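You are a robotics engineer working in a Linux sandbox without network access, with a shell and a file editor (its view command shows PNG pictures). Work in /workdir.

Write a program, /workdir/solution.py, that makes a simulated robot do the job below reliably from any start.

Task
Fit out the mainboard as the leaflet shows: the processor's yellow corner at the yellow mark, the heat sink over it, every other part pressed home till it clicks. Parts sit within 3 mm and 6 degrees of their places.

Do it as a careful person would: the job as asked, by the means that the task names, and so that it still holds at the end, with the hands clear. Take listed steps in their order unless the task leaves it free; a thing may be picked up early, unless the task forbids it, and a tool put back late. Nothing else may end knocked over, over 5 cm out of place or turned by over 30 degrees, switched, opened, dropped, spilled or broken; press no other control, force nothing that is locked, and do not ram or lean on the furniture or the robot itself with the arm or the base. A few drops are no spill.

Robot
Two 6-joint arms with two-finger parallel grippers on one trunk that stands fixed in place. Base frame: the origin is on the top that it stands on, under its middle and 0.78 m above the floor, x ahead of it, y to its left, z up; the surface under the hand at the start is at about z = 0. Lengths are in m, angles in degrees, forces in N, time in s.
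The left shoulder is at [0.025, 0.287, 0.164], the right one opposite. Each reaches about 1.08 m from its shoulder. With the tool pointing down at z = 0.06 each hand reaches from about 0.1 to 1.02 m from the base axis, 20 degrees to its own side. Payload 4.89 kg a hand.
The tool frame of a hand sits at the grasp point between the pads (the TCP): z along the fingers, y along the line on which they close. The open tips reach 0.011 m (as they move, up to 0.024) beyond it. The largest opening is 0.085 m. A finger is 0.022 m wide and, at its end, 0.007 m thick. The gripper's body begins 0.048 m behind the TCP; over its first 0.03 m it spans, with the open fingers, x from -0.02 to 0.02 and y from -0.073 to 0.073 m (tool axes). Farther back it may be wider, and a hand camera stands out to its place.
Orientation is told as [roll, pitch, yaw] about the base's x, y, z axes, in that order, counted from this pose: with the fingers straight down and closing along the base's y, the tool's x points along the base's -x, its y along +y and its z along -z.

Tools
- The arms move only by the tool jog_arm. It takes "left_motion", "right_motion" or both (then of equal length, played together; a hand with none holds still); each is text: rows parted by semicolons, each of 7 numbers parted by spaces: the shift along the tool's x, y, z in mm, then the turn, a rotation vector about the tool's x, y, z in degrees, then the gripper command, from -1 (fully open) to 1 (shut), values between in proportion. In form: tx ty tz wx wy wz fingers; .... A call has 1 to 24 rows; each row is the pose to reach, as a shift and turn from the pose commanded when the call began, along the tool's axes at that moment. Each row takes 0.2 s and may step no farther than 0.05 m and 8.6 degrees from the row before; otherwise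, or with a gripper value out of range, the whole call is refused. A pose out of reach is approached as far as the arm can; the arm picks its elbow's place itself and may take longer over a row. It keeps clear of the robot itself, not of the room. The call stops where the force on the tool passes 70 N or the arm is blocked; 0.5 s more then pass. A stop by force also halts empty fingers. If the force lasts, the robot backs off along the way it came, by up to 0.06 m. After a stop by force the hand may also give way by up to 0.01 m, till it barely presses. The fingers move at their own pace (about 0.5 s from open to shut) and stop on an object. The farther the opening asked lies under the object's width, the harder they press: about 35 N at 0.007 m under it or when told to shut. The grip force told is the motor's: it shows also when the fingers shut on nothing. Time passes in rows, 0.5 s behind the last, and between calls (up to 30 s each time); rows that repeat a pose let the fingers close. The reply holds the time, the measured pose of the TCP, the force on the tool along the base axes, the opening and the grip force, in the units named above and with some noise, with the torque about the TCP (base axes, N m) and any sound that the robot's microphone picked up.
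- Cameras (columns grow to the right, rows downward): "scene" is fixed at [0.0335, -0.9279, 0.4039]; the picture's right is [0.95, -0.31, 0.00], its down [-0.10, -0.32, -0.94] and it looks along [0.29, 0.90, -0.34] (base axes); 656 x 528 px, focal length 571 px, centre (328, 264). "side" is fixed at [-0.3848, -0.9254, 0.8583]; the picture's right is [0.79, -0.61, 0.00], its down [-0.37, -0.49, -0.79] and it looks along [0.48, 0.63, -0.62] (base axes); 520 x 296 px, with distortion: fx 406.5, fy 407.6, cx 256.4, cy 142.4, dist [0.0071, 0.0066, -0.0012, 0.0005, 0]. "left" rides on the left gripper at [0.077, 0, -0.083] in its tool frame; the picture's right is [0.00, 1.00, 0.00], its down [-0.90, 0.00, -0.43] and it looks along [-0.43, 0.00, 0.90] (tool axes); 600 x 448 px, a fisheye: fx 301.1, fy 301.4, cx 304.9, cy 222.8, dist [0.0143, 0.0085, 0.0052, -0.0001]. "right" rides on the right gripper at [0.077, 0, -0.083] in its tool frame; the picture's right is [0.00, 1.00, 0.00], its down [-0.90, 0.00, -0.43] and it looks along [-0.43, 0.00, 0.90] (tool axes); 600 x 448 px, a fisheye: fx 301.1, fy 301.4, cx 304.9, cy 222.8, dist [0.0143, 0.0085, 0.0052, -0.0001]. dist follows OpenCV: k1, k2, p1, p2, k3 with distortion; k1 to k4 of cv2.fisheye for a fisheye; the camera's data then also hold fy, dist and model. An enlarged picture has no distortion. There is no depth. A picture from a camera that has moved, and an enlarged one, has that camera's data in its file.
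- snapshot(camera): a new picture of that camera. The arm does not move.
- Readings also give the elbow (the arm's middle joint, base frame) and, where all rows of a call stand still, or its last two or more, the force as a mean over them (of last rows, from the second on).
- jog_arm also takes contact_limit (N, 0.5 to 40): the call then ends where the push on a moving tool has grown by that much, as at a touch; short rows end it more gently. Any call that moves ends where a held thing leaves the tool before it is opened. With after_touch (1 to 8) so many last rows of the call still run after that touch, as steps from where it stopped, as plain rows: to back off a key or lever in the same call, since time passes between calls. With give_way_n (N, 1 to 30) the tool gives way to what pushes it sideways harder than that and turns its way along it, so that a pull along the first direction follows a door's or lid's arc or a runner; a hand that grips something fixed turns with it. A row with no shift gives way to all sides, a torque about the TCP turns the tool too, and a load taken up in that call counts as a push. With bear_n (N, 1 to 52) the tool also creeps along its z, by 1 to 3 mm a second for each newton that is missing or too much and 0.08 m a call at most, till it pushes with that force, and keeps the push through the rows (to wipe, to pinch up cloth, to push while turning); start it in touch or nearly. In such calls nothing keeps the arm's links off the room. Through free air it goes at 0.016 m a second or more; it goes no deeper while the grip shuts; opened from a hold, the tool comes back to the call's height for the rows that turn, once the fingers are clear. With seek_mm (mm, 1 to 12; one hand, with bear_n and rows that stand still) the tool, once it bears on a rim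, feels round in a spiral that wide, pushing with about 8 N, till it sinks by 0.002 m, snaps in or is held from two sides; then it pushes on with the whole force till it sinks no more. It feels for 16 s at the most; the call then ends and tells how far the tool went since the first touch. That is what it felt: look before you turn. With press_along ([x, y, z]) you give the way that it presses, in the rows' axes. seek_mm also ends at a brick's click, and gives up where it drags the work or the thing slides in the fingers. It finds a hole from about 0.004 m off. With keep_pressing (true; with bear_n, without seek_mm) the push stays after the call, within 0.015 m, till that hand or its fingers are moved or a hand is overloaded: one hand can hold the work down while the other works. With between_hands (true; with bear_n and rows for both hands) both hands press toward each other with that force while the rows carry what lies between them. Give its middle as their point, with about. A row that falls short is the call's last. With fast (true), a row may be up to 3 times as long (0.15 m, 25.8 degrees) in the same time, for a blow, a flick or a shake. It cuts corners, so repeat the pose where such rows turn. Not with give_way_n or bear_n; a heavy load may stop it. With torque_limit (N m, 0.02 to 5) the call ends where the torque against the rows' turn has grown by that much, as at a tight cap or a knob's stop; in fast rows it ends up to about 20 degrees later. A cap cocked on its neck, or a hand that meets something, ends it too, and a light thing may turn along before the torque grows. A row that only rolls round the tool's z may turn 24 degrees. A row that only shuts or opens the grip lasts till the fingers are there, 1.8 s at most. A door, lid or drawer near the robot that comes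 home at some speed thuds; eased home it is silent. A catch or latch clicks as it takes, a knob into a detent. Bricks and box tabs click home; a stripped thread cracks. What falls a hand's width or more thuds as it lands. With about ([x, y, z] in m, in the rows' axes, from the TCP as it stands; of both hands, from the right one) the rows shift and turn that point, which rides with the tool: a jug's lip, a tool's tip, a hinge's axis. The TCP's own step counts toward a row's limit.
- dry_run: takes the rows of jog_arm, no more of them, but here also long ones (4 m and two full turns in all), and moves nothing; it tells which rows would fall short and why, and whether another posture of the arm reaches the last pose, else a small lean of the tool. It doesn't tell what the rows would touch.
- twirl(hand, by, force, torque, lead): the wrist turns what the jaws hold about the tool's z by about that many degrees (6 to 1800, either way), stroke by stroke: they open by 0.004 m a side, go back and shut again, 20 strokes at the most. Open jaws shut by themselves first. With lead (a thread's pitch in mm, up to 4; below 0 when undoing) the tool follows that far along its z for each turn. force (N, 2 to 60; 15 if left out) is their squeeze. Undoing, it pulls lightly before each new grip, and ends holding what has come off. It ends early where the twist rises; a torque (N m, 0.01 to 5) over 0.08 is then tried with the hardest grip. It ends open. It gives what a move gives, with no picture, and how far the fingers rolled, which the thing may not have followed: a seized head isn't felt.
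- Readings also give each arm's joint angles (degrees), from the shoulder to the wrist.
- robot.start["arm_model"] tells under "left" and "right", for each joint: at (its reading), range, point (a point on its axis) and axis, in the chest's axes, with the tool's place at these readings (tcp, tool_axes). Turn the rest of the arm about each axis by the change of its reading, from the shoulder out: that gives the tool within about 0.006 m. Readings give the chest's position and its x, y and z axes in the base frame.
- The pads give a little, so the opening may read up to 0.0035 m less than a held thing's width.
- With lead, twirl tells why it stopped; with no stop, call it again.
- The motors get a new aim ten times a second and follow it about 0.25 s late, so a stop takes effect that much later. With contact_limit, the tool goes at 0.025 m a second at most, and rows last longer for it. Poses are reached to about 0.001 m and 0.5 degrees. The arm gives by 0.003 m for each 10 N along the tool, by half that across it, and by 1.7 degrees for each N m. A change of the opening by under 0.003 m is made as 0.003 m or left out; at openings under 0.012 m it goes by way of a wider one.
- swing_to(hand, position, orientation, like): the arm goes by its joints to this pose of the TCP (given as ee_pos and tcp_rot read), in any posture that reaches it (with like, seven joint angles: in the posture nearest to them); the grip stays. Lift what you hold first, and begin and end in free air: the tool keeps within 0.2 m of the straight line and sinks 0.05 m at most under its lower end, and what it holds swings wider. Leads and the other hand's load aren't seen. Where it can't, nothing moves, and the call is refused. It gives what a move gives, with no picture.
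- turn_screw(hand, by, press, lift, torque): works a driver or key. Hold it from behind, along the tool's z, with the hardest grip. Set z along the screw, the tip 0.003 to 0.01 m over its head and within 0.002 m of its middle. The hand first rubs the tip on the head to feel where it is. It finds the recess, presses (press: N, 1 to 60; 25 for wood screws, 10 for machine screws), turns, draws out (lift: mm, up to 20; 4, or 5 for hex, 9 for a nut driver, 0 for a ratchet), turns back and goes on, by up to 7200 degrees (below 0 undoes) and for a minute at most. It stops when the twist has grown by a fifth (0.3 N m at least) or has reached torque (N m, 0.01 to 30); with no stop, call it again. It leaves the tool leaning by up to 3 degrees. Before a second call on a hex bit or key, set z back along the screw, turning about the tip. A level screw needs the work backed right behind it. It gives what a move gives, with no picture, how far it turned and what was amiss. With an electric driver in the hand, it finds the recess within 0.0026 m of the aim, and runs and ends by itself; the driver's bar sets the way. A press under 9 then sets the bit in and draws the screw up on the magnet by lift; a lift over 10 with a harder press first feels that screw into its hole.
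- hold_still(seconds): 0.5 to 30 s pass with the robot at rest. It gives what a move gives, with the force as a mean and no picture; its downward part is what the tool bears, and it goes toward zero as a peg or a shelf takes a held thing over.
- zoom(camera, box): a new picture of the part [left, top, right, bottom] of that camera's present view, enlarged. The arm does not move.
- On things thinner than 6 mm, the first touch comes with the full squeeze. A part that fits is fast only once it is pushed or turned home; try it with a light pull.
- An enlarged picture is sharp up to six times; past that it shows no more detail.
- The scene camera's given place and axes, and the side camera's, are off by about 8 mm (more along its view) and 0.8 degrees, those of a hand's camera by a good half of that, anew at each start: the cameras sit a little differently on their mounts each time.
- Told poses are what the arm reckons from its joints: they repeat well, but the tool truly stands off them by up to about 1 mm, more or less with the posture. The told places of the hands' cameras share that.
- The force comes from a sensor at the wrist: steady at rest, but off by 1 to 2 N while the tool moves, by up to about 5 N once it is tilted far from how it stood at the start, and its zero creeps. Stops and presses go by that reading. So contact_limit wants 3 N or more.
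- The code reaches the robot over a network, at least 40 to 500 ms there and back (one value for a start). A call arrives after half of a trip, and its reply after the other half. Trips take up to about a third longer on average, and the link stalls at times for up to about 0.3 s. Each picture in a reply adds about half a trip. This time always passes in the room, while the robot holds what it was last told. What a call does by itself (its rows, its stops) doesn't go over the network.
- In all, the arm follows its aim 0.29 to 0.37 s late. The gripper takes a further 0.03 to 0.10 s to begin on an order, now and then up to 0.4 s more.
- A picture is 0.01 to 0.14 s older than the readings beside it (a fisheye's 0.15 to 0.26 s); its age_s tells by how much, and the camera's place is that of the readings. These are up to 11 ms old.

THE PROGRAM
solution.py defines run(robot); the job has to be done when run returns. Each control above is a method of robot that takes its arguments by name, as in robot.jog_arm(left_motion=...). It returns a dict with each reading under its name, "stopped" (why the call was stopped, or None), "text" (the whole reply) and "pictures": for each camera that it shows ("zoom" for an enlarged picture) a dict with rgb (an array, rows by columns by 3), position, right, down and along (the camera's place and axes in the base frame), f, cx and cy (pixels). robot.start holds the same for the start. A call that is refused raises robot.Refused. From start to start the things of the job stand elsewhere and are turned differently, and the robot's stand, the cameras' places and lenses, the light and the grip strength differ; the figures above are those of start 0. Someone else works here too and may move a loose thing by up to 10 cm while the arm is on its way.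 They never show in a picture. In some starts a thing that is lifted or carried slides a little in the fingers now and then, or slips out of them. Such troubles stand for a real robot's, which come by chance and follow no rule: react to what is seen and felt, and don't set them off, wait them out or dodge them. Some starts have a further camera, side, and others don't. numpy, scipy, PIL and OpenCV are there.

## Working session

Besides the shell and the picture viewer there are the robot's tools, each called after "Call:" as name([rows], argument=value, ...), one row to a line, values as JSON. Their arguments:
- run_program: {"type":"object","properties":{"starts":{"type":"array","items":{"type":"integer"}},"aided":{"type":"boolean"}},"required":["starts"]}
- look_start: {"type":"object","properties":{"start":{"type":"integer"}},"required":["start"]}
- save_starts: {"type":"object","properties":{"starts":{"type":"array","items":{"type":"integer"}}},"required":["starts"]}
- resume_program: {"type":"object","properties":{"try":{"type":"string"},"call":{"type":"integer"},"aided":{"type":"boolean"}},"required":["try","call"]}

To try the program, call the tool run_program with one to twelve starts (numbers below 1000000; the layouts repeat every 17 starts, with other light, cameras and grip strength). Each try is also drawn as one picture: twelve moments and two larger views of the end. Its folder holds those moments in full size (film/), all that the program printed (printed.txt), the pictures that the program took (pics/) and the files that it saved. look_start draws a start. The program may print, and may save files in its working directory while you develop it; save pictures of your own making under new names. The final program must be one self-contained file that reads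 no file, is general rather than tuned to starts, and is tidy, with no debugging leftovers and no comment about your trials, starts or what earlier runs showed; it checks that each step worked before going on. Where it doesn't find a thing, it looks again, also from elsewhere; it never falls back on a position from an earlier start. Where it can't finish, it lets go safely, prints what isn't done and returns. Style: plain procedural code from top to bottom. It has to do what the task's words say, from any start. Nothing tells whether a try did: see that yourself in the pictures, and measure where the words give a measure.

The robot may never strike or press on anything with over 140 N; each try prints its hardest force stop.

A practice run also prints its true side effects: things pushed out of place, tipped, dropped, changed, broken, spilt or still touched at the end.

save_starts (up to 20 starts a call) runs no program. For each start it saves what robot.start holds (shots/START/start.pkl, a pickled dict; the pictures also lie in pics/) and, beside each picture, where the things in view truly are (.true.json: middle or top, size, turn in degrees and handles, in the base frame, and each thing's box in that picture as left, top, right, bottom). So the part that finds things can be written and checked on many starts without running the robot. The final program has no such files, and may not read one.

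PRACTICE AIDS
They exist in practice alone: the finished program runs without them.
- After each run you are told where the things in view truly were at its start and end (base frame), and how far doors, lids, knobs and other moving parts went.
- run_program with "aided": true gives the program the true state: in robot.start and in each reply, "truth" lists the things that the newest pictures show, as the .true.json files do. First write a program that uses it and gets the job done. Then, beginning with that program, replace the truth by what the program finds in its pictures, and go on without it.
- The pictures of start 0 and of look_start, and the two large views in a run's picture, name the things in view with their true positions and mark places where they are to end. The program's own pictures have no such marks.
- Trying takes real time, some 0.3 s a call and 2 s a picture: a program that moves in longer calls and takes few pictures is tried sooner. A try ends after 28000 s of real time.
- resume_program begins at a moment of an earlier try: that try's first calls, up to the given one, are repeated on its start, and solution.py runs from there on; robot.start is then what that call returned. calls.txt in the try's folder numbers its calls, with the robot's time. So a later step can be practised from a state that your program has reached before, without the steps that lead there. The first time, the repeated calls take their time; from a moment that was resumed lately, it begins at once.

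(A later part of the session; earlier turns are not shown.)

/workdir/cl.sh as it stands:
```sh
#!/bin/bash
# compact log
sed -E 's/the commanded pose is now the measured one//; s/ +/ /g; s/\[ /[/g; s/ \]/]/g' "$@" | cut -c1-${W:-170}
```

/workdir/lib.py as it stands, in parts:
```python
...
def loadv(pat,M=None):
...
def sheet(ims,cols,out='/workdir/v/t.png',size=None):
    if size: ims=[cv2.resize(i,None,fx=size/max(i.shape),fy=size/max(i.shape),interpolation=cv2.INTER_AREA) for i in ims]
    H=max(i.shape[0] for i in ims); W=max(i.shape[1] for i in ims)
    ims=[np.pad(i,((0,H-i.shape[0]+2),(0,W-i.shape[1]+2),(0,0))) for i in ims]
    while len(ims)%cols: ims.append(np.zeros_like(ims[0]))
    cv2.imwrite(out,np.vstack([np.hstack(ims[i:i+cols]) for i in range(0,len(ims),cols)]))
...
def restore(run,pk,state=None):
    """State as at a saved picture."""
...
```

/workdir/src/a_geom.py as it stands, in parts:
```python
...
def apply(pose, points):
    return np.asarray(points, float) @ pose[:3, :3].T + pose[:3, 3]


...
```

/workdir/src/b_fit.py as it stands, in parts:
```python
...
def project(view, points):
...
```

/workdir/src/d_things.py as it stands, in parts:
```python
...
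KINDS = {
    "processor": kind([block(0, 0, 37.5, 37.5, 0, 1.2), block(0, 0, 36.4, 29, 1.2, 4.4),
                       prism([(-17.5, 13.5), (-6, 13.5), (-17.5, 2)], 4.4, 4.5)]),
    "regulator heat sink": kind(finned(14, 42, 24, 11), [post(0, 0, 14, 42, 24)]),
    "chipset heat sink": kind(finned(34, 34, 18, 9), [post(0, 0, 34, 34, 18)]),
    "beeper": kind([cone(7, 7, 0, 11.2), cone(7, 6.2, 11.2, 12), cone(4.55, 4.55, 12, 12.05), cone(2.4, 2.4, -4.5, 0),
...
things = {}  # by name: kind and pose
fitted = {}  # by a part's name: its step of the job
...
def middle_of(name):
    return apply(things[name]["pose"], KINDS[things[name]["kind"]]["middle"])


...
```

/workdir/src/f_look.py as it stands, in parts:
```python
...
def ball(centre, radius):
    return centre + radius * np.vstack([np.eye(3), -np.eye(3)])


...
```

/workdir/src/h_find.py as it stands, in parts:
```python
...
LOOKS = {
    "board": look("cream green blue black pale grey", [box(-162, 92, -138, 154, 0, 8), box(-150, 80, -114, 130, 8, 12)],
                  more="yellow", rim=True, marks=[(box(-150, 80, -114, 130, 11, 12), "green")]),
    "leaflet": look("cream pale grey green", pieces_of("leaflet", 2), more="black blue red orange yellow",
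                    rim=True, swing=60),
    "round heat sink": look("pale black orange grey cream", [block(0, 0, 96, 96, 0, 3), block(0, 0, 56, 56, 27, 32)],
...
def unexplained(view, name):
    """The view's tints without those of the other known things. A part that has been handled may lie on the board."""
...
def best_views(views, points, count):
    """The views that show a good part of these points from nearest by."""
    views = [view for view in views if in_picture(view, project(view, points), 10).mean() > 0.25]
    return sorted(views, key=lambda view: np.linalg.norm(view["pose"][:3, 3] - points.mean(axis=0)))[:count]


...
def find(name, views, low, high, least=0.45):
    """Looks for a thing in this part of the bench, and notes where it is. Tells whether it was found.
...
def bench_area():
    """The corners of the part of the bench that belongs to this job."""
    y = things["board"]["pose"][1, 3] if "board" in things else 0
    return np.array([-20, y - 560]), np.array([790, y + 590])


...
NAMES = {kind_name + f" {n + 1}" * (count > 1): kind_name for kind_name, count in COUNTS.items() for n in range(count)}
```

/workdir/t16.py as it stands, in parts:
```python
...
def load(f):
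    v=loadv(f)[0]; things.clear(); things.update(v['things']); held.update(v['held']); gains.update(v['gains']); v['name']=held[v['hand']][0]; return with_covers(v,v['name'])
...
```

```bash
cd /workdir && awk '/DONE coin/{f=1} /DONE beeper/{f=0} f' runs/038_start109/log.txt | ./cl.sh | head -40; echo; awk '/DONE coin/{f=1} /DONE beeper/{f=0} f' runs/038_start108/log.txt | ./cl.sh | head -24;  echo; awk '/DONE coin/{f=1} /DONE beeper/{f=0} f' runs/038_start100/log.txt | ./cl.sh | head -24; grep -h "missing" runs/038*/log.txt
```

```text
[599] note DONE coin cell
[610] find beeper [0.0, 0.0, 0.0]
[610] 060_close_beeper 1 [0.0, 0.0, 0.0] at [769.8 197.9 7.] up [0.89 0.45 -0.] x [-0. -0. -1.] TRUE- [-294.8 -597.9 0.] tilt 90
[610] note searching beeper 0
[615] find beeper [0.0, 0.0, 0.0]
[615] note searching beeper 1
[628] find beeper [0.5, 0.48, 0.45]
[628] 062_close_beeper 3 [0.5, 0.48, 0.45] at [879. 82.8 7.] up [1. 0.03 -0.] x [-0. -0. -1.] TRUE- [-404. -482.8 0.] tilt 90
[628] 063_close_beeper 0 [0.5, 0.48, 0.45] at [879. 82.8 7.] up [1. 0.03 -0.] x [-0. -0. -1.] TRUE- [-404. -482.8 0.] tilt 90
[628] find beeper [0.48, 0.44, 0.42]
[628] 064_close_beeper 3 [0.48, 0.44, 0.42] at [951.4 46.5 8.7] up [0. 0. -1.] x [0.98 0.19 0.] TRUE- [-476.4 -446.5 -1.7] tilt 90
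[628] 065_close_beeper 0 [0.48, 0.44, 0.42] at [951.4 46.5 8.7] up [0. 0. -1.] x [0.98 0.19 0.] TRUE- [-476.4 -446.5 -1.7] tilt 90
[628] find beeper [0.51, 0.45, 0.43]
[628] 066_close_beeper 3 [0.51, 0.45, 0.43] at [967. 26.3 7.] up [-0.67 -0.74 -0.] x [0. 0. -1.] TRUE- [-492. -426.3 -0.] tilt 90
[628] 067_close_beeper 0 [0.51, 0.45, 0.43] at [967. 26.3 7.] up [-0.67 -0.74 -0.] x [0. 0. -1.] TRUE- [-492. -426.3 -0.] tilt 90
[628] note searching beeper 2
[716] find beeper [0.14, 0.13, 0.11]
[716] note searching beeper 3
[803] 090_close_beeper 22 [0.8, 0.8, 0.72] at [474.5 -399.4 7.] up [-0.1 1. -0.] x [-0. -0. -1.] TRUE- [0.5 -0.6 -0.] tilt 90
[820] 091_close_beeper 2 [1.14, 1.14, 1.02] at [474.7 -399.9 7.] up [-0.08 1. 0.] x [-0. 0. -1.] TRUE- [0.3 -0.1 -0.] tilt 90
[820] == PLAN beeper right (1, -45, 0) cost 2.63 to tray [100. -144. 15. 0. 0. 120.] cpu 121
[830] 092_pre_beeper moved [0.3 -0.1 -0. -0. -0. 0.1] score 0.80 TRUE- [0. -0. 0.] tilt 90
[835] down [474.1 -386. 25.9] F [0.4 0.3 0.4] w 28.4 
[837] shut [474.1 -385.9 25.8] F [0.3 -0.1 0.4] w 13.9 
[840] lifted [474.2 -385.7 50.9] F [0.5 -0.3 -0.6] w 13.9 
[845] 094_seat_tray moved [0. 0.3 0.1 -0. -0. -0.] score 0.32
[845] note slid [-0. -0. 0.1 -0. -0.1 0.] 0.72 758
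[845] 095_hand_beeper moved [-0. 0.1 -0.5 -0.8 -0.4 -0.] score 0.75 TRUE- [0.1 -1. 0.4] tilt 0 before TRUE- [0.1 -0.9 -0.1] tilt 0
[851] touch [365.3 -388.4 32.8] F [1.9 2.2 -0.5] w 13.9 touch [-0.4 0.2 0.4 0.1 0.2 0.2]
[852] open [365.2 -388.4 32.8] F [1.3 1.9 -1.1] w 24.4 
[862] 096_close_beeper 2 [1.33, 1.32, 1.32] at [356.3 -372. 18.] up [-0. -0. 1.] x [0.97 0.25 0.] TRUE- [0.7 0. -1.] tilt 0
[862] == PLAN beeper right (1, 0, 1) cost 2.33 to board [-91. -46. 19. -0. -0. -90.] cpu 124
[866] 097_pre_beeper moved [-0.2 0. -0.1 0. -0. 0.] score 0.86 TRUE- [0.9 -0. -0.9] tilt 0
[871] down [356.1 -371.7 42.] F [0.1 0.3 0.1] w 28.1 
[873] shut [356. -371.6 41.9] F [-0.1 0.3 0.2] w 13.9 
[875] lifted [355.9 -371.4 66.6] F [0.5 -0.1 -0.4] w 13.9 
[875] note load 0.3
[882] 099_seat_board moved [-0.1 0.3 0. -0. 0. 0.] score 0.53
[882] note slid [-0. 0. -0. 0. -0. -0.] 0.86 711
[882] 100_hand_beeper moved [-0. 0. -0.1 0.1 -0. 0.] score 0.60 TRUE- [0.2 0.8 -0.5] tilt 0 before TRUE- [0.2 0.8 -0.6] tilt 0

[673] note DONE coin cell
[681] 082_close_beeper 2 [1.18, 1.17, 1.17] at [199.7 -207.1 7.] up [0.41 0.91 0.] x [0. 0. -1.] TRUE- [-0.7 0.1 -0.] tilt 90
[681] == PLAN beeper right (1, -45, 0) cost 2.63 to tray [100. -144. 15. -0. -0. -150.] cpu 136
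[691] 083_pre_beeper moved [0.1 0.3 -0. -0. 0. -0.1] score 0.79 TRUE- [-0.8 -0.2 0.] tilt 90
[695] blocked [209.3 -185.5 34.6] F [0.3 -3.9 -0.2] w 18.0 touch 
[696] note TROUBLE beeper something in the way
[704] 084_close_beeper 2 [1.2, 1.2, 1.2] at [199.6 -207.3 7.] up [0.41 0.91 0.] x [0. 0. -1.] TRUE- [-0.6 0.3 -0.] tilt 90
[704] == PLAN beeper right (1, -45, 0) cost 2.63 to tray [100. -144. 15. -0. -0. -150.] cpu 140
[713] 085_pre_beeper moved [0. 0.4 -0. -0. 0. -0.] score 0.78 TRUE- [-0.6 -0.1 0.] tilt 90
[717] blocked [209.3 -185.7 34.8] F [0.7 -2.5 -1.1] w 19.2 touch 
[719] note TROUBLE beeper something in the way
[726] 086_close_beeper 2 [1.18, 1.18, 1.18] at [199.8 -206.9 7.] up [0.41 0.91 0.] x [0. 0. -1.] TRUE- [-0.8 -0.1 -0.] tilt 90
[726] == PLAN beeper left (1, -45, 0) cost 2.63 to tray [100. -144. 15. 0. 0. -60.] cpu 144
[742] 087_pre_beeper moved [-0.1 0.1 -0. -0.1 0. -0.] score 0.81 TRUE- [-0.7 -0.2 0.] tilt 90
[746] down [204.8 -193.2 26.5] F [1.3 0.7 0.5] w 18.7 
[748] shut [205.2 -193.9 26.1] F [1.9 0.4 -0.4] w 13.7 
[750] lifted [205. -193.7 51.1] F [1.3 0.1 -0.7] w 13.7 
[760] 089_seat_tray moved [0.2 0.3 -0.3 0. -0. -0.] score 0.60
[760] note slid [0. -0. 0. 0. -0. -0.] 0.4 2888
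[760] 090_hand_beeper moved [-0. 0.1 -0.8 1.6 1.1 -0.] score 0.61 TRUE- [-0.4 -0.1 -0.4] tilt 1 before TRUE- [-0.4 -0.1 -1.1] tilt 1
[767] touch [337.6 -413.1 32.5] F [1.1 -0.1 1.9] w 13.7 touch [0.4 -0.6 0.9 0.2 -0.4 -0.1]
[768] open [337.6 -413.2 32.5] F [0.9 -0.1 1.] w 23.3 
[789] 091_close_beeper 2 [0.99, 0.98, 0.98] at [348.5 -428.1 17.6] up [-0. -0. 1.] x [0.98 0.2 0.] TRUE- [-0.5 -1.9 -0.6] tilt 0
[789] == PLAN beeper right (1, 0, 0) cost 2.33 to board [-91. -46. 19. -0. -0. -90.] cpu 150

[738] note DONE coin cell
[747] 071_close_beeper 2 [1.14, 1.14, 1.03] at [451.8 -470.8 7.] up [0.41 0.91 0.] x [0. 0. -1.] TRUE- [0.2 -0.2 0.] tilt 90
[747] == PLAN beeper right (1, -45, 1) cost 2.63 to tray [100. -144. 15. 0. 0. 135.] cpu 116
[756] 072_pre_beeper moved [0. 0. -0. -0. 0. -0.] score 0.08 TRUE- [16.1 -54.2 0.] tilt 90
[756] note TROUBLE beeper not where it was
[766] find beeper [0.01, 0.0, 0.0]
[766] 073_close_beeper 2 [0.01, 0.0, 0.0] at [451.8 -470.8 7.] up [0.41 0.91 -0.] x [-0. -0. -1.] TRUE- [25.2 -78.2 -0.] tilt 90
[766] note searching beeper 0
[785] 078_close_beeper 4 [0.77, 0.75, 0.74] at [477.5 -548.3 7.] up [-0.09 1. -0.] x [-0. -0. -1.] TRUE- [-0.5 -0.7 0.] tilt 90
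[797] 079_close_beeper 2 [1.11, 1.11, 1.11] at [477.3 -548.6 7.] up [-0.11 0.99 -0.] x [0. 0. -1.] TRUE- [-0.3 -0.4 -0.] tilt 90
[797] == PLAN beeper right (1, -30, 0) cost 2.90 to tray [100. -144. 15. 0. 0. 120.] cpu 122
[797] disagrees right [474. -531. 73.] -> [471. -492. 47.] 38 short: row 24 (row 24: the arm would meet the robot's body; short by 0.011 m and 2.0 degrees; no clear postu
[832] disagrees right [474. -531. 73.] -> [471. -492. 47.] 38 short: row 24 (row 24: the arm would meet the robot's body; short by 0.011 m and 2.0 degrees; no clear postu
[832] note TROUBLE beeper no way there
[868] 080_close_beeper 2 [1.13, 1.13, 1.1] at [477.2 -548.6 7.] up [-0.12 0.99 0.] x [-0. 0. -1.] TRUE- [-0.2 -0.4 0.] tilt 90
[868] == PLAN beeper right (1, -45, 0) cost 2.63 to tray [100. -144. 15. 0. 0. 120.] cpu 137
[874] 081_pre_beeper moved [-0.3 0.2 -0. -0. 0. -0.2] score 0.75 TRUE- [0.2 -0.6 0.] tilt 90
[880] down [475.1 -534.3 26.] F [1.1 0. 1.1] w 27.6 
[881] shut [475.1 -534.3 25.9] F [1.3 0.2 0.9] w 13.7 
[884] lifted [474.9 -534.4 50.8] F [1.1 -0.1 0.] w 13.7 
[889] 083_seat_tray moved [-0.1 0.1 0.1 0. -0. 0.] score 0.38
[889] note slid [0. 0. -0. -0. 0.1 0.] 0.52 1203
[889] 084_hand_beeper moved [0. -0. 0. 0.1 0.1 -0.] score 0.56 TRUE- [1.1 -1.3 -0.6] tilt 0 before TRUE- [1.1 -1.4 -0.5] tilt 0
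[895] touch [388.6 -381.3 32.8] F [-1.9 1.2 0.6] w 13.7 touch [0.1 -0.1 0.5 0.1 0.2 -0.2]
[193] note missing []
[174] note missing []
[163] note missing []
[160] note missing []
[171] note missing []
[142] note missing []
[141] note missing []
[161] note missing []
[155] note missing []
[188] note missing []
```

```bash
cd /workdir && for s in 100 101 108 109; do echo "## $s"; grep -E "TROUBLE|no move|searching|nudge|put failed|!!|HAND OVER" runs/038_start$s/log.txt | W=130 ./cl.sh | awk -F'[][]' '$2>800'; done
```

```text
## 100
[832] note TROUBLE beeper no way there
[1207] note no move; put off memory stick 2
[1218] note no move; put off memory stick 3
[1228] note no move; put off memory stick 4
[1913] note searching push pin 4 0
[2046] !! jog right stopped in row 6 (right hand): the held thing left the tool; [] [523. -284. 77.] []
[2046] note put failed stopped in row 6 (right hand): the held thing left the tool; 
[2046] note TROUBLE fan stopped in row 6 (right hand): the held thing left the tool; 
[2046] note searching fan 0
## 101
[828] note no move beeper
[972] note TROUBLE beeper missed
[2100] !! jog left stopped in row 8 (left hand): the held thing left the tool; ['heard: thud'] [664. 340. 190.] []
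[2100] note put failed stopped in row 8 (left hand): the held thing left the tool; 
[2100] note TROUBLE blue card stopped in row 8 (left hand): the held thing left the tool; 
[2100] note searching blue card 0
## 108
[1156] note TROUBLE push pin 2 missed
[1162] note searching push pin 2 0
[1321] !! jog right stopped in row 19 (right hand): the held thing left the tool; [] [279. -278. 100.] []
[1321] note put failed stopped in row 19 (right hand): the held thing left the tool; 
[1321] note TROUBLE push pin 3 stopped in row 19 (right hand): the held thing left the tool; 
[1321] note searching push pin 3 0
## 109
[1201] note TROUBLE push pin 1 missed
[1208] note searching push pin 1 0
[1648] note TROUBLE push pin 4 no way there
[1995] note no move blue card
```

```bash
cd /workdir && awk -F'[][]' '$2>1185 && $2<1420' runs/038_start100/log.txt | grep -E "PLAN|close|note [^s]|TROUBLE" | ./cl.sh | head -30; echo;  awk -F'[][]' '$2>1890 && $2<1960' runs/038_start100/log.txt | ./cl.sh | head -12; echo; awk -F'[][]' '$2>1130 && $2<1200' runs/038_start108/log.txt | ./cl.sh | head -14; echo; awk -F'[][]' '$2>1175 && $2<1240' runs/038_start109/log.txt | ./cl.sh | head -14; echo; awk -F'[][]' '$2>815 && $2<1000' runs/038_start101/log.txt | ./cl.sh | head -40
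```

```text
[1190] note mending left [-2.14 4.54 22.46 -1.1 -1. -0.09]
[1198] note offset [-0.85 -0.47 3.32 -0.35 1.78 -0.14]
[1207] 109_close_stick2 2 [1.43, 1.43, 1.42] at [279.6 245. 26.1] up [-0. 0. 1.] x [0.99 0.15 0.] TRUE- [-0.6 -0. -0.1] tilt 0
[1207] note no move; put off memory stick 2
[1218] 110_close_stick3 2 [1.54, 1.54, 1.54] at [283.4 218.4 26.1] up [-0. 0. 1.] x [0.99 0.14 0.] TRUE- [-0.4 -0.4 -0.1] tilt 0
[1218] note no move; put off memory stick 3
[1228] 111_close_stick4 2 [1.67, 1.67, 1.67] at [287.5 191.7 26.1] up [-0. 0. 1.] x [0.99 0.15 0.] TRUE- [-1.5 -0.7 -0.1] tilt 0
[1228] note no move; put off memory stick 4
[1240] 112_close_stick1 2 [1.12, 0.59, 0.36] at [388.4 -63.7 36.5] up [0.05 0.14 0.99] x [1. -0. -0.05] TRUE- [-1.4 0.7 -0.5] tilt 8
[1240] == PLAN memory stick 1 left (1, 0, 1) cost 0.89 to board [-5. -66. 14. 0. 0. 0.] cpu 173
[1275] note mending left [-2.09 -2.43 12.88 0.2 -0.6 -0.]
[1283] note offset [1.27 -0.47 0.62 0.06 -0.34 0.03]
[1283] note DONE memory stick
[1292] 118_close_stick2 2 [1.54, 1.54, 1.54] at [279.7 245. 26.1] up [-0. 0. 1.] x [0.99 0.15 0.] TRUE- [-0.7 0. -0.1] tilt 0
[1292] == PLAN memory stick 2 left (1, 0, 0) cost 0.89 to board [-5. -88. 14. 0. 0. 0.] cpu 176
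[1306] note load 0.6
[1326] note mending left [1.78 1.72 13.56 -0.3 0.7 -0.5]
[1334] note offset [0.57 -0.45 0.59 -1.01 -0.11 -0.19]
[1334] note DONE memory stick
[1343] 124_close_stick3 2 [1.56, 1.56, 1.55] at [283.6 218.3 26.1] up [-0. 0. 1.] x [0.99 0.14 -0.] TRUE- [-0.6 -0.3 -0.1] tilt 0
[1343] == PLAN memory stick 3 left (1, 0, 0) cost 0.89 to board [-5. 66. 14. 0. 0. 0.] cpu 179
[1358] note load 0.7
[1376] note mending left [1.61 1.07 11.78 -0.4 0.2 -0.]
[1385] note offset [0.37 -0.56 -0.12 -1.35 0. 0.14]
[1385] note DONE memory stick
[1393] 130_close_stick4 2 [1.6, 1.6, 1.6] at [287.8 191.4 26.1] up [0. 0. 1.] x [0.99 0.15 -0.] TRUE- [-1.8 0.6 -0.1] tilt 0
[1393] == PLAN memory stick 4 left (1, 0, 0) cost 0.89 to board [-5. 88. 14. 0. 0. 0.] cpu 183
[1407] note load 1.4

[1896] find push pin 4 [0.0, 0.0, 0.0]
[1896] 186_close_pin4 2 [0.0, 0.0, 0.0] at [380.3 -325.4 26.2] up [0. 0.01 1.] x [-0.5 -0.87 0.01] TRUE- [68.7 1.4 -19.2] tilt 90
[1905] 187_close_tray 2 [0.75, 0.75, 0.75] at [325.3 -290. 8.6] up [0. 0. 1.] x [1. 0. -0.]
[1913] find push pin 4 [0.0, 0.0, 0.0]
[1913] 188_close_pin4 2 [0.0, 0.0, 0.0] at [380.4 -325.4 26.] up [0. 0.01 1.] x [-0.03 -1. 0.01] TRUE- [68.6 1.4 -19.] tilt 90
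[1913] note searching push pin 4 0
[1927] 193_close_pin4 4 [0.82, 0.82, 0.79] at [449.6 -323.6 7.] up [-0.27 0.96 -0.] x [0. -0. -1.] TRUE- [-0.6 -0.4 -0.] tilt 90
[1937] 194_close_pin4 2 [1.08, 1.07, 1.0] at [448.9 -324. 7.] up [-0.3 0.95 -0.] x [0. -0. -1.] TRUE- [0.1 0. 0.] tilt 90
[1937] == PLAN push pin 4 right (1, -60, 1) cost 2.50 to tray [100. 4. 17. 0. 0. 120.] cpu 238
[1942] 195_pre_pin4 moved [-0.1 0.1 -0.1 -0. -0. 0.2] score 0.58 TRUE- [0.1 -0.1 0.1] tilt 90
[1948] down [443.4 -308.7 28.3] F [0.2 0.8 1.] w 27.9 
[1949] shut [443.5 -308.7 28.3] F [0.5 0.3 1.3] w 13.1 

[1134] 138_seated_pin1 moved [-0.2 -0.2 1.7 -0.5 0.6 0.] score 0.68 TRUE- [-0.2 0.3 -0.5] tilt 0
[1134] note offset [0.13 -0.24 -0.13 -0.27 0.09 -0.]
[1134] note DONE push pin
[1142] 139_close_pin2 2 [1.03, 1.03, 1.03] at [483. -520.4 7.] up [0.48 -0.88 -0.] x [0. 0. -1.] TRUE- [0. 0.4 0.] tilt 90
[1142] == PLAN push pin 2 right (1, -90, 0) cost 1.86 to None [430. -375. 7. 35. 85. -35.] cpu 181
[1147] 140_pre_pin2 moved [0.1 -0.2 0. 0. 0. -0.1] score 0.68 TRUE- [-0.1 0.6 -0.] tilt 90
[1152] down [487.1 -529.1 28.7] F [0.3 0.4 -0.6] w 28.1 
[1153] shut [487.1 -529. 28.7] F [0.2 0.4 -0.6] w 0.0 
[1156] note TROUBLE push pin 2 missed
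[1162] find push pin 2 [0.0, 0.0, 0.0]
[1162] 141_close_pin2 2 [0.0, 0.0, 0.0] at [483.1 -520.6 7.] up [0.48 -0.88 -0.] x [-0. 0. -1.] TRUE- [-0.1 -71.4 -0.] tilt 90
[1162] note searching push pin 2 0
[1175] 146_close_pin2 4 [0.89, 0.89, 0.88] at [482.6 -591.9 7.] up [-0.86 -0.51 -0.] x [0. 0. -1.] TRUE- [0.4 -0.1 -0.] tilt 90
[1189] 147_close_pin2 2 [1.02, 1.02, 1.02] at [483. -591.9 7.] up [-0.86 -0.5 -0.] x [0. -0. -1.] TRUE- [0. -0.1 0.] tilt 90

[1183] 134_close_pin1 2 [0.98, 0.98, 0.98] at [438.8 -175.4 7.] up [-1. -0.03 -0.] x [0. 0. -1.] TRUE- [0.2 -0.6 0.] tilt 90
[1183] == PLAN push pin 1 right (1, -60, 1) cost 2.50 to tray [100. 4. 17. 0. 0. 135.] cpu 145
[1190] 135_pre_pin1 moved [-0.3 -0. -0.2 0. -0. -0.2] score 0.61 TRUE- [0.5 -0.6 0.2] tilt 90
[1195] down [422.3 -175.8 28.3] F [-1. -0.7 -0.7] w 28.4 
[1197] shut [422.1 -175.9 28.2] F [-0.8 -0.8 -0.7] w 0.0 
[1201] note TROUBLE push pin 1 missed
[1208] find push pin 1 [0.0, 0.0, 0.0]
[1208] 136_close_pin1 2 [0.0, 0.0, 0.0] at [438.5 -175.4 6.8] up [-1. -0.02 -0.] x [0. 0. -1.] TRUE- [2.5 -67.6 0.2] tilt 90
[1208] note searching push pin 1 0
[1224] 141_close_pin1 4 [0.7, 0.67, 0.67] at [441.1 -242.8 6.] up [-0.26 0.96 0.] x [0. 0. -1.] TRUE- [-0.1 -0.2 1.] tilt 90
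[1238] 142_close_pin1 2 [1.07, 1.0, 1.0] at [440.5 -242.9 6.3] up [-0.25 0.97 -0.] x [0. -0. -1.] TRUE- [0.5 -0.1 0.7] tilt 90
[1238] == PLAN push pin 1 right (1, -45, 0) cost 2.94 to tray [100. 4. 17. 0. 0. 105.] cpu 157

[818] 097_seated_coincell moved [-0.2 -0.3 -1.1 -0.3 -0.1 -0.1] score 0.90 TRUE- [0.2 -0.1 0.9] tilt 0
[818] note offset [0.06 -0.05 -0.13 -0.36 0.18 -0.]
[818] note DONE coin cell
[828] 098_close_beeper 2 [1.13, 1.13, 1.13] at [191. -359.3 7.] up [-0.37 -0.93 -0.] x [0. 0. -1.] TRUE- [0. 0.3 0.] tilt 90
[828] note no move beeper
[866] 099_close_pin1 2 [1.04, 1.02, 1.01] at [403.8 -368.3 14.1] up [-0.83 0.56 -0.] x [0.04 0.06 -1.] TRUE- [0.2 0.3 0.9] tilt 90
[866] == PLAN push pin 1 left (1, -60, 1) cost 2.89 to tray [100. -68. 17. -0. -0. -120.] cpu 194
[885] 100_pre_pin1 moved [0.8 -0.2 0.4 0. 0.1 0.1] score 0.63 TRUE- [-0.6 0.6 0.5] tilt 90
[889] down [395.7 -361.7 36.4] F [-0.2 -0.7 1.3] w 28.1 
[891] shut [395.5 -361.7 36.4] F [-0.1 -0.6 1.4] w 13.3 
[893] lifted [395.4 -361.5 61.5] F [-0.3 -0.7 0.4] w 13.3 
[893] note load 0.8
[900] 102_seat_tray moved [0. 0. -0.1 0. 0. -0.] score 0.45
[900] note slid [-0. 0. -0.1 -0. -0. 0.] 0.79 729
[900] 103_hand_pin1 moved [-0. -0.1 -0.1 0.2 -0.2 0.] score 0.72 TRUE- [-0.1 0.3 1.1] tilt 0 before TRUE- [-0.2 0.2 1.] tilt 0
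[906] touch [391.4 -270.9 35.6] F [-0.8 -0.7 1.4] w 13.3 touch [-0. 0.3 -0.7 -0.2 0.1 -0.4]
[907] open [391.4 -270.9 35.5] F [-1.1 -0.4 0.6] w 22.7 
[929] 104_close_pin1 2 [1.31, 1.31, 1.31] at [380.4 -289.5 24.9] up [0. -0. 1.] x [0.97 0.25 -0.] TRUE- [0.6 -0.5 0.1] tilt 0
[938] 105_close_beeper 2 [1.1, 1.1, 1.1] at [190.9 -359.2 7.] up [-0.37 -0.93 -0.] x [0. 0. -1.] TRUE- [0.1 0.2 0.] tilt 90
[938] == PLAN beeper left (1, -90, 0) cost 2.00 to None [185. -52. 7. 69. 69. -69.] cpu 201
[961] 106_pre_beeper moved [-0.2 0.1 0. -0. 0. 0.] score 0.80 TRUE- [0.3 0.1 -0.] tilt 90
[966] down [189.6 -362. 32.5] F [-0.8 -0.2 1.6] w 28.1 
[967] shut [190.1 -362.6 37.5] F [-0.7 -1.3 9.6] w 0.0 
[972] note TROUBLE beeper missed
[995] 107_close_beeper 2 [1.16, 1.16, 1.16] at [196. -361.7 7.] up [-0.37 -0.93 -0.] x [0. 0. -1.] TRUE- [-0. -0.3 0.] tilt 90
[995] == PLAN beeper right (1, -135, 1) cost 2.97 to None [187. -53. 7. 101. 42. -101.] cpu 207
```

```bash
cd /workdir && cat src/f_look.py; cat t25.py | head -40
```

```text
# ---------------------------------------------------------------- looking with a hand's camera

CAMERA = frame([77, 0, -83], EY, np.array([-0.4292, 0, 0.9033]))  # in the tool's frame, as drawn
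mount = dict(left=CAMERA, right=CAMERA)  # how each camera truly sits


def zoom(hand, points):
    """An enlarged picture that takes in these points."""
    lens, tool = now["robot"].start["pictures"][hand], tool_of(hand)
    wide = dict(pose=tool @ mount[hand], f=np.array([lens["f"], lens["fy"]]),
                centre=np.array([lens["cx"], lens["cy"]]), dist=list(lens["dist"]))
    pixels, size = project(wide, points), np.array(lens["rgb"].shape[1::-1])
    half = np.clip(np.ptp(pixels, axis=0).max() / 2, 30, size.min() / 2)
    middle = np.clip((pixels.min(axis=0) + pixels.max(axis=0)) / 2, half, size - half)
    picture = call("zoom", camera=hand, box=[float(n) for n in (*(middle - half), *(middle + half))])["pictures"]["zoom"]
    return dict(rgb=picture["rgb"], pose=wide["pose"], f=picture["f"], centre=np.array([picture["cx"], picture["cy"]]) - 0.5,
                hand=hand, tool=tool, opening=opening_of(hand), subject=points, covers=[],
                arms=np.vstack([arm_at(side, joints_of(side))[1] for side in HANDS]))


def ball(centre, radius):
    return centre + radius * np.vstack([np.eye(3), -np.eye(3)])


def with_covers(view, name):
    """Notes in the view what may stand in front of this thing."""
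    load = held[view["hand"]]
    own = finger_solids(view["opening"], view["opening"])
    if load and load[0] != name:
        own = np.vstack([own, carried(load[1], KINDS[things[load[0]]["kind"]]["solids"])])
    view["covers"] = np.vstack([on_bench([name]), carried(view["tool"], own), other_arm(view["hand"])])
    return view


def best_fit(shape, starts, views, slack, axes, favour, reaches=(2.0, 1.2, 0.7, 0.5)):
    """The best pose, with its score, of a shape fitted from the first of these poses on and, with less favour, from the rest."""
    fits = [fit_edges(shape, start, views, slack, reaches, axes) for start in starts]
    return fits[np.argmax([score * (favour if number else 1) for number, (_, score) in enumerate(fits)])]


def fit_thing(name, views, slack, axes, starts=(), favour=0.65, **options):
    """Fits a thing to these views, from its known pose on and from these others."""
    return best_fit(KINDS[things[name]["kind"]]["shape"], [things[name]["pose"], *starts],
                    [with_covers(view, name) for view in views], slack, axes, favour, **options)


def round_about(pose, by=2.5):
    return [shift(*apply(quarter, by * EX)) @ pose for quarter in QUARTERS]


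def aimed_at(centre, distance, slant, azimuth):
    """The tool's pose when its camera looks at this point from there."""
    side = turn(EZ, azimuth)
    toward = (side @ turn(EY, slant))[:3, 2]
    return frame(centre + distance * toward, -side[:3, 1], -toward) @ inverse(CAMERA)


def viewpoint(hand, points, distance, name=None, unlike=(), slants=(25, 5, 45)):
    """The nearest pose of the tool from which the camera sees these points, from another side than those given."""
    centre, start = points.mean(axis=0), joints_of(hand)
    around, options = all_round(hand), []
    covers = np.vstack([on_bench([name]), other_arm(hand)])
    for slant in slants:
        for azimuth in range(0, 360, 20):
            tool = aimed_at(centre, distance, slant, azimuth)
            q, toward = joints_for(hand, tool), apply(tool, CAMERA[:3, 3]) - centre
            if q is not None and all(angle_between(toward, other) > 28 for other in unlike):
                options.append((np.abs(q - start).max() + 3 * abs(slant - slants[0]), tool))
    best = (np.inf, None)
    for effort, tool in sorted(options, key=lambda option: option[0]):
        if effort < best[0] and gap(carried(tool, working_end(hand)), around) > 12 and arm_room(hand, tool, around) > 14:
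            eye, own = apply(tool, CAMERA[:3, 3]), arm_at(hand, joints_for(hand, tool))[1][:2]
            effort += 300 * behind(np.vstack([covers, own]), points, eye).mean()
            best = min(best, (effort, tool), key=lambda option: option[0])
    return best[1]


def look_from(hand, tool, subject):
    """A list with an enlarged picture of these points from this pose of the tool; empty if the hand doesn't get there."""
    if not held[hand]:
        opening_asked[hand] = WIDEST
    return [zoom(hand, subject)] if tool is not None and travel(hand, tool) is None else []


def look_round(hand, points, name=None, count=2, nearest=155):
    """Enlarged pictures of these points from several sides."""
    centre = points.mean(axis=0)
    radius = np.linalg.norm(points - centre, axis=1).max()
    views, sides = [], []
    for _ in range(count + 2):
        tools = (viewpoint(hand, points, distance + radius, name, sides) for distance in nearest + np.array([0, 65, 165]))
        tool = next((tool for tool in tools if tool is not None), None)
        if tool is None or len(views) == count:
            break
        sides.append(apply(tool, CAMERA[:3, 3]) - centre)
        views += look_from(hand, tool, ball(centre, 1.15 * radius + 10))
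    return views


def outline_of(name):
    """The corners of the box round a thing, drawn in a little."""
    form = KINDS[things[name]["kind"]]
    return apply(things[name]["pose"], form["middle"] + 0.45 * form["size"] * box(-1, 1, -1, 1, -1, 1))
exec(open('lib.py').read())
VERB=False
def tf(run,pk,st,name,start=None):
    restore(run,pk,st); vs=loadv(f'runs/{run}/{pk}*.pkl'); handled.add(name); dropped.add(name)
    if start is not None: things[name]['pose']=start
    c=middle_of(name); r=KINDS[NAMES[name]]['radius']; t=time.time()
    keepd=globals()['DEBUG']; globals()['DEBUG']=lambda tag,*a: print(sorted([round(float(x[0]),2) for x in a[1]],reverse=True)[:4]) if tag=='find' else None
    ok=find(name,vs,c-1.5*r-25,c+1.5*r+25); T=things[name]['pose']
    print(run,pk,ok,middle_of(name).round(1),'up',T[:3,2],'x',T[:3,0],'%.0fs'%(time.time()-t))
    return [overlay(v,[(KINDS[NAMES[name]]['shape'],T)]) for v in vs[:2]]
if __name__=='__main__':
    ims=tf('031_start40','221_close',17,'blue card')+tf('031_start40','228_close',17,'blue card')+tf('031_start36','076_close',5,'coin cell')
    sheet(ims,3,size=450)
```

```bash
cd /workdir && ls runs/038_start109 | grep -E "sur|state" | head -40 | tr '\n' ' '; cat src/h_calib.py | sed -n 1,115p
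```

```text
001_sur.pkl 002_sur.pkl 003_sur.pkl 004_sur.pkl 005_sur.pkl 006_sur.pkl 007_sur.pkl 008_sur.pkl 009_sur.pkl 010_sur.pkl 011_sur.pkl 012_sur.pkl 013_sur.pkl 014_sur.pkl 015_sur.pkl 016_sur.pkl 017_sur.pkl 018_sur.pkl 019_sur.pkl 020_sur.pkl 021_sur.pkl 022_sur.pkl state00.pk state01.pk state02.pk state03.pk state04.pk state05.pk state06.pk state07.pk state08.pk state09.pk state10.pk state11.pk state12.pk state13.pk state14.pk state15.pk state16.pk state17.pk 

# ---------------------------------------------------------------- finding out how the hands' cameras sit


def level_grid(low, high, z, pitch):
    """Points on a level, in rows by y and columns by x."""
    x, y = np.meshgrid(np.arange(low[0], high[0], pitch), np.arange(low[1], high[1], pitch))
    return np.dstack([x, y, np.full(x.shape, float(z))])


def features(view, grid):
    """Marked spots in the picture as it would be from straight above: places on the grid, descriptions, pixels; or None."""
    pixels = project(view, grid).astype(np.float32)
    grey = cv2.cvtColor(sample(view["rgb"], pixels), cv2.COLOR_RGB2GRAY)
    sift = cv2.SIFT_create(3000, contrastThreshold=0.02)
    spots = {spot.pt: cv2.KeyPoint(*spot.pt, spot.size, 0, spot.response, spot.octave)
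             for spot in sift.detect(grey, in_picture(view, pixels, 8).astype(np.uint8))}
    if len(spots) < 50:
        return None
    spots, descriptions = sift.compute(grey, list(spots.values()))
    places = np.array([spot.pt for spot in spots]).reshape(-1, 2) - 0.25
    return places, descriptions, sample(pixels, places)


def feature_tracks(views):
    """Rows of a spot's number, a view's number and the pixel, for spots of the first view that others show too."""
    (places, descriptions, pixels), *others = [view["features"] for view in views]
    rows = [[n, 0, *pixel] for n, pixel in enumerate(pixels)]
    for number, other in enumerate(others, 1):
        for best, second in cv2.BFMatcher().knnMatch(descriptions, other[1], k=2):
            if best.distance < 0.7 * second.distance and np.linalg.norm(places[best.queryIdx] - other[0][best.trainIdx]) < 120:
                rows.append([best.queryIdx, number, *other[2][best.trainIdx]])
    rows = np.array(rows)
    spot = rows[:, 0].astype(int)
    return rows[np.bincount(spot)[spot] >= 4]


def ray_misses(guess, tools, seen_in, ways, spot, weight):
    """By how much the rays to each spot miss their common point.

    The guess holds how the camera sits, and how far the tool stood off its reading at each view.
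    """
    poses, offsets = tools @ CAMERA @ from_step(guess[:6]), guess[6:].reshape(-1, 3)
    eyes, ways = (poses[:, :3, 3] + offsets)[seen_in, :, None], poses[seen_in, :3, :3] @ ways[:, :, None]
    across = (np.eye(3) - ways * ways.transpose(0, 2, 1)) * np.sqrt(weight)[:, None, None]
    normal, side = np.zeros((spot.max() + 1, 3, 3)), np.zeros((spot.max() + 1, 3, 1))
    np.add.at(normal, spot, across @ across)
    np.add.at(side, spot, across @ across @ eyes)
    points = np.linalg.solve(normal + 1e-12 * np.eye(3), side)
    return np.r_[(across @ (points[spot] - eyes)).ravel(), 0.3 * offsets.ravel()]


def fit_mount(views, centre):
    """How the camera sits, from views of the board; None where they don't agree."""
    grid = level_grid(centre - 100, centre + 100, centre[2], 0.22)
    views = [dict(view, features=found) for view in views if (found := features(view, grid))]
    rows = feature_tracks(views) if len(views) > 4 else []
    if len(rows) < 150:
        return None
    spot, seen_in = np.unique(rows[:, 0], return_inverse=True)[1], rows[:, 1].astype(int)
    ways = np.array([rays(dict(views[n], pose=np.eye(4)), pixel) for n, pixel in zip(seen_in, rows[:, 2:])])
    tools, guess, weight = np.array([view["tool"] for view in views]), np.zeros(6 + 3 * len(views)), np.ones(len(rows))
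    for tolerance in (3, 1, 0.5, 0.3, 0.3):
        fit = least_squares(ray_misses, guess, args=(tools, seen_in, ways, spot, weight), max_nfev=6)
        guess, miss = fit.x, np.linalg.norm(fit.fun.reshape(-1, 3)[:len(rows)], axis=1) / np.sqrt(weight)
        weight = 1 / (1 + (miss / tolerance) ** 2) ** 2
    DEBUG("mount", guess[:6], len(rows), np.median(miss), np.abs(guess[6:]).max())
    return CAMERA @ from_step(guess[:6]) if np.median(miss) < 0.25 else None


PAD_OUTLINE = [(side * x + 0.1, tip_ahead(WIDEST) + z) for side in (-1, 1)
               for x, z in ((11, -37), (11, -3.5), (9, -0.5), (7, 0.5))]
OPEN_PADS = make_shape([np.array([[x, side * y, z] for x, z in PAD_OUTLINE for y in (42.5, 49)]) for side in (-1, 1)], 0.7)


def tied_to_fingers(camera, views):
    """Shifts the camera so that the open fingers are where these pictures show them."""
    seen = [dict(view, pose=camera, covers=[]) for view in views]
    pose, score = fit_edges(OPEN_PADS, np.eye(4), seen, (2, 2, 2, 0, 0, 0), (3, 2, 1.2, 0.7, 0.5))
    DEBUG("fingers", pose[:3, 3], score)
    return inverse(pose) @ camera if score > 0.4 else camera


# From where the board is looked at: the point aimed at, counted from its middle, the distance, slant and azimuth.
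BOARD_VIEWS = [(0, 0, 290, 5, 180), (-70, 60, 220, 25, 140), (50, 70, 185, 25, 100), (0, 0, 210, 35, 70),
               (40, -40, 280, 5, 40), (-20, 0, 180, 10, 110), (0, 0, 180, 25, 180), (-50, -50, 300, 30, 160),
               (-60, -70, 200, 40, 220), (60, -60, 240, 20, 260), (-30, 40, 180, 10, 300), (0, 0, 260, 25, 325)]


def calibrate(hand, centre, wide_views):
    """Finds out how this hand's camera sits. Tells whether that worked."""
    side, views = 1 if hand == "right" else -1, []
    for x, y, distance, slant, azimuth in BOARD_VIEWS:
        tool = aimed_at(centre + [x, side * y, 0], distance, slant, side * azimuth)
        views += look_from(hand, tool, ball(centre, 90 if views else 105))
    camera = fit_mount(views, centre)
    if camera is not None:
        mount[hand] = tied_to_fingers(camera, wide_views)
    return camera is not None


# Over which points the right hand looks at the bench; the left one looks at their mirror images.
STATIONS = [(640, -480), (640, -310), (490, -100), (490, -290), (490, -480), (340, -480), (340, -290), (340, -100),
            (170, -100), (180, -280), (200, -480)]


def survey(hand, aside=0):
    """Pictures of this hand's half of the bench, from above; from points that lie so much aside of the usual ones."""
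    views = []
    for x, y in STATIONS:
        centre = apply(MIRROR[hand], [x - aside / 2, y + aside, 0])
        patch = level_grid(centre - 130, centre + 131, 10, 65).reshape(-1, 3)
        views += look_from(hand, viewpoint(hand, patch, 390, slants=(0, 15, 30)), ball(centre, 200))
    return views
```

```bash
cd /workdir && cat > t33.py <<'E'
exec(open('lib.py').read())
VERB=False
run='038_start109'
restore(run,'001_sur',0); st=pickle.load(open(f'runs/{run}/state00.pk','rb')); things.clear(); things.update(st['things']); fitted.clear()
vs=loadv(f'runs/{run}/0[0-2]*_sur.pkl')
name='beeper'
def D(tag,*a):
    if tag=='find':
        for s,T in sorted(a[1],key=lambda x:-x[0])[:6]: print('   %.2f'%s,apply(T,KINDS[NAMES[name]]['middle']).round(1),T[:3,2])
DEBUG=D
print({n:middle_of(n).round().tolist() for n in things})
del things[name]
print(find(name,vs,*bench_area()))
del things[name]
print(find(name,vs,np.array([400,-480]),np.array([550,-320])))
ims=[]
for c in ([770,198,7],[475,-400,7]):
    for v in best_views(vs,ball(np.array(c),10),3):
        u=project(v,np.array(c,float)).astype(int); pad=np.pad(v['rgb'][:,:,::-1],((60,60),(60,60),(0,0))); t=np.pad(np.isin(unexplained(v,name),LOOKS[name]['tints']),60)
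        a=pad[u[1]:u[1]+120,u[0]:u[0]+120]; b=np.dstack([t[u[1]:u[1]+120,u[0]:u[0]+120].astype('u1')*255]*3)
        ims+=[cv2.resize(x,None,fx=2,fy=2) for x in (a,b)]
sheet(ims,6)
E
python3 t33.py
```

```text
{'board': [360.0, 8.0, 16.0], 'leaflet': [649.0, 2.0, 142.0], 'round heat sink': [478.0, -264.0, 18.0], 'blue card': [515.0, 84.0, 10.0], 'yellow card': [561.0, 284.0, 6.0], 'tray': [304.0, -294.0, 9.0], 'rack': [322.0, 253.0, 8.0], 'holder': [475.0, 275.0, 8.0], 'memory stick 1': [328.0, 293.0, 26.0], 'memory stick 2': [321.0, 240.0, 26.0], 'memory stick 3': [317.0, 213.0, 26.0], 'memory stick 4': [325.0, 266.0, 26.0], 'fan': [602.0, -313.0, 8.0], 'chipset heat sink': [284.0, -337.0, 17.0], 'regulator heat sink 1': [392.0, -327.0, 12.0], 'regulator heat sink 2': [311.0, -253.0, 20.0], 'processor': [260.0, -226.0, 17.0], 'push pin 1': [439.0, -175.0, 7.0], 'push pin 2': [162.0, -77.0, 7.0], 'push pin 3': [261.0, -400.0, 9.0], 'push pin 4': [218.0, -436.0, 7.0], 'coin cell': [259.0, -284.0, 16.0], 'beeper': [770.0, 198.0, 7.0]}
   0.66 [ 474.5 -399.2    7.6] [-0.08  0.99  0.07]
   0.65 [ 474.5 -399.1    7. ] [-0.06  1.    0.  ]
   0.65 [ 474.5 -399.1    7. ] [-0.07  1.    0.  ]
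   0.63 [ 474.3 -399.1    8.4] [-0.12  0.97  0.21]
   0.49 [ 473.8 -397.5    8.7] [ 0. -0. -1.]
   0.48 [ 472.3 -398.2    7. ] [ 1.    0.07 -0.  ]
True
   0.65 [ 474.5 -399.1    7. ] [-0.06  1.    0.  ]
   0.65 [ 474.5 -399.1    7. ] [-0.07  1.    0.  ]
   0.64 [ 474.5 -399.1    7.8] [-0.07  0.99  0.12]
   0.62 [ 474.3 -398.9    8.4] [-0.1   0.97  0.21]
   0.48 [ 474.5 -397.5   10.3] [-0.01 -0.26 -0.96]
   0.48 [ 472.3 -398.3    7. ] [ 1.    0.07 -0.  ]
True
```

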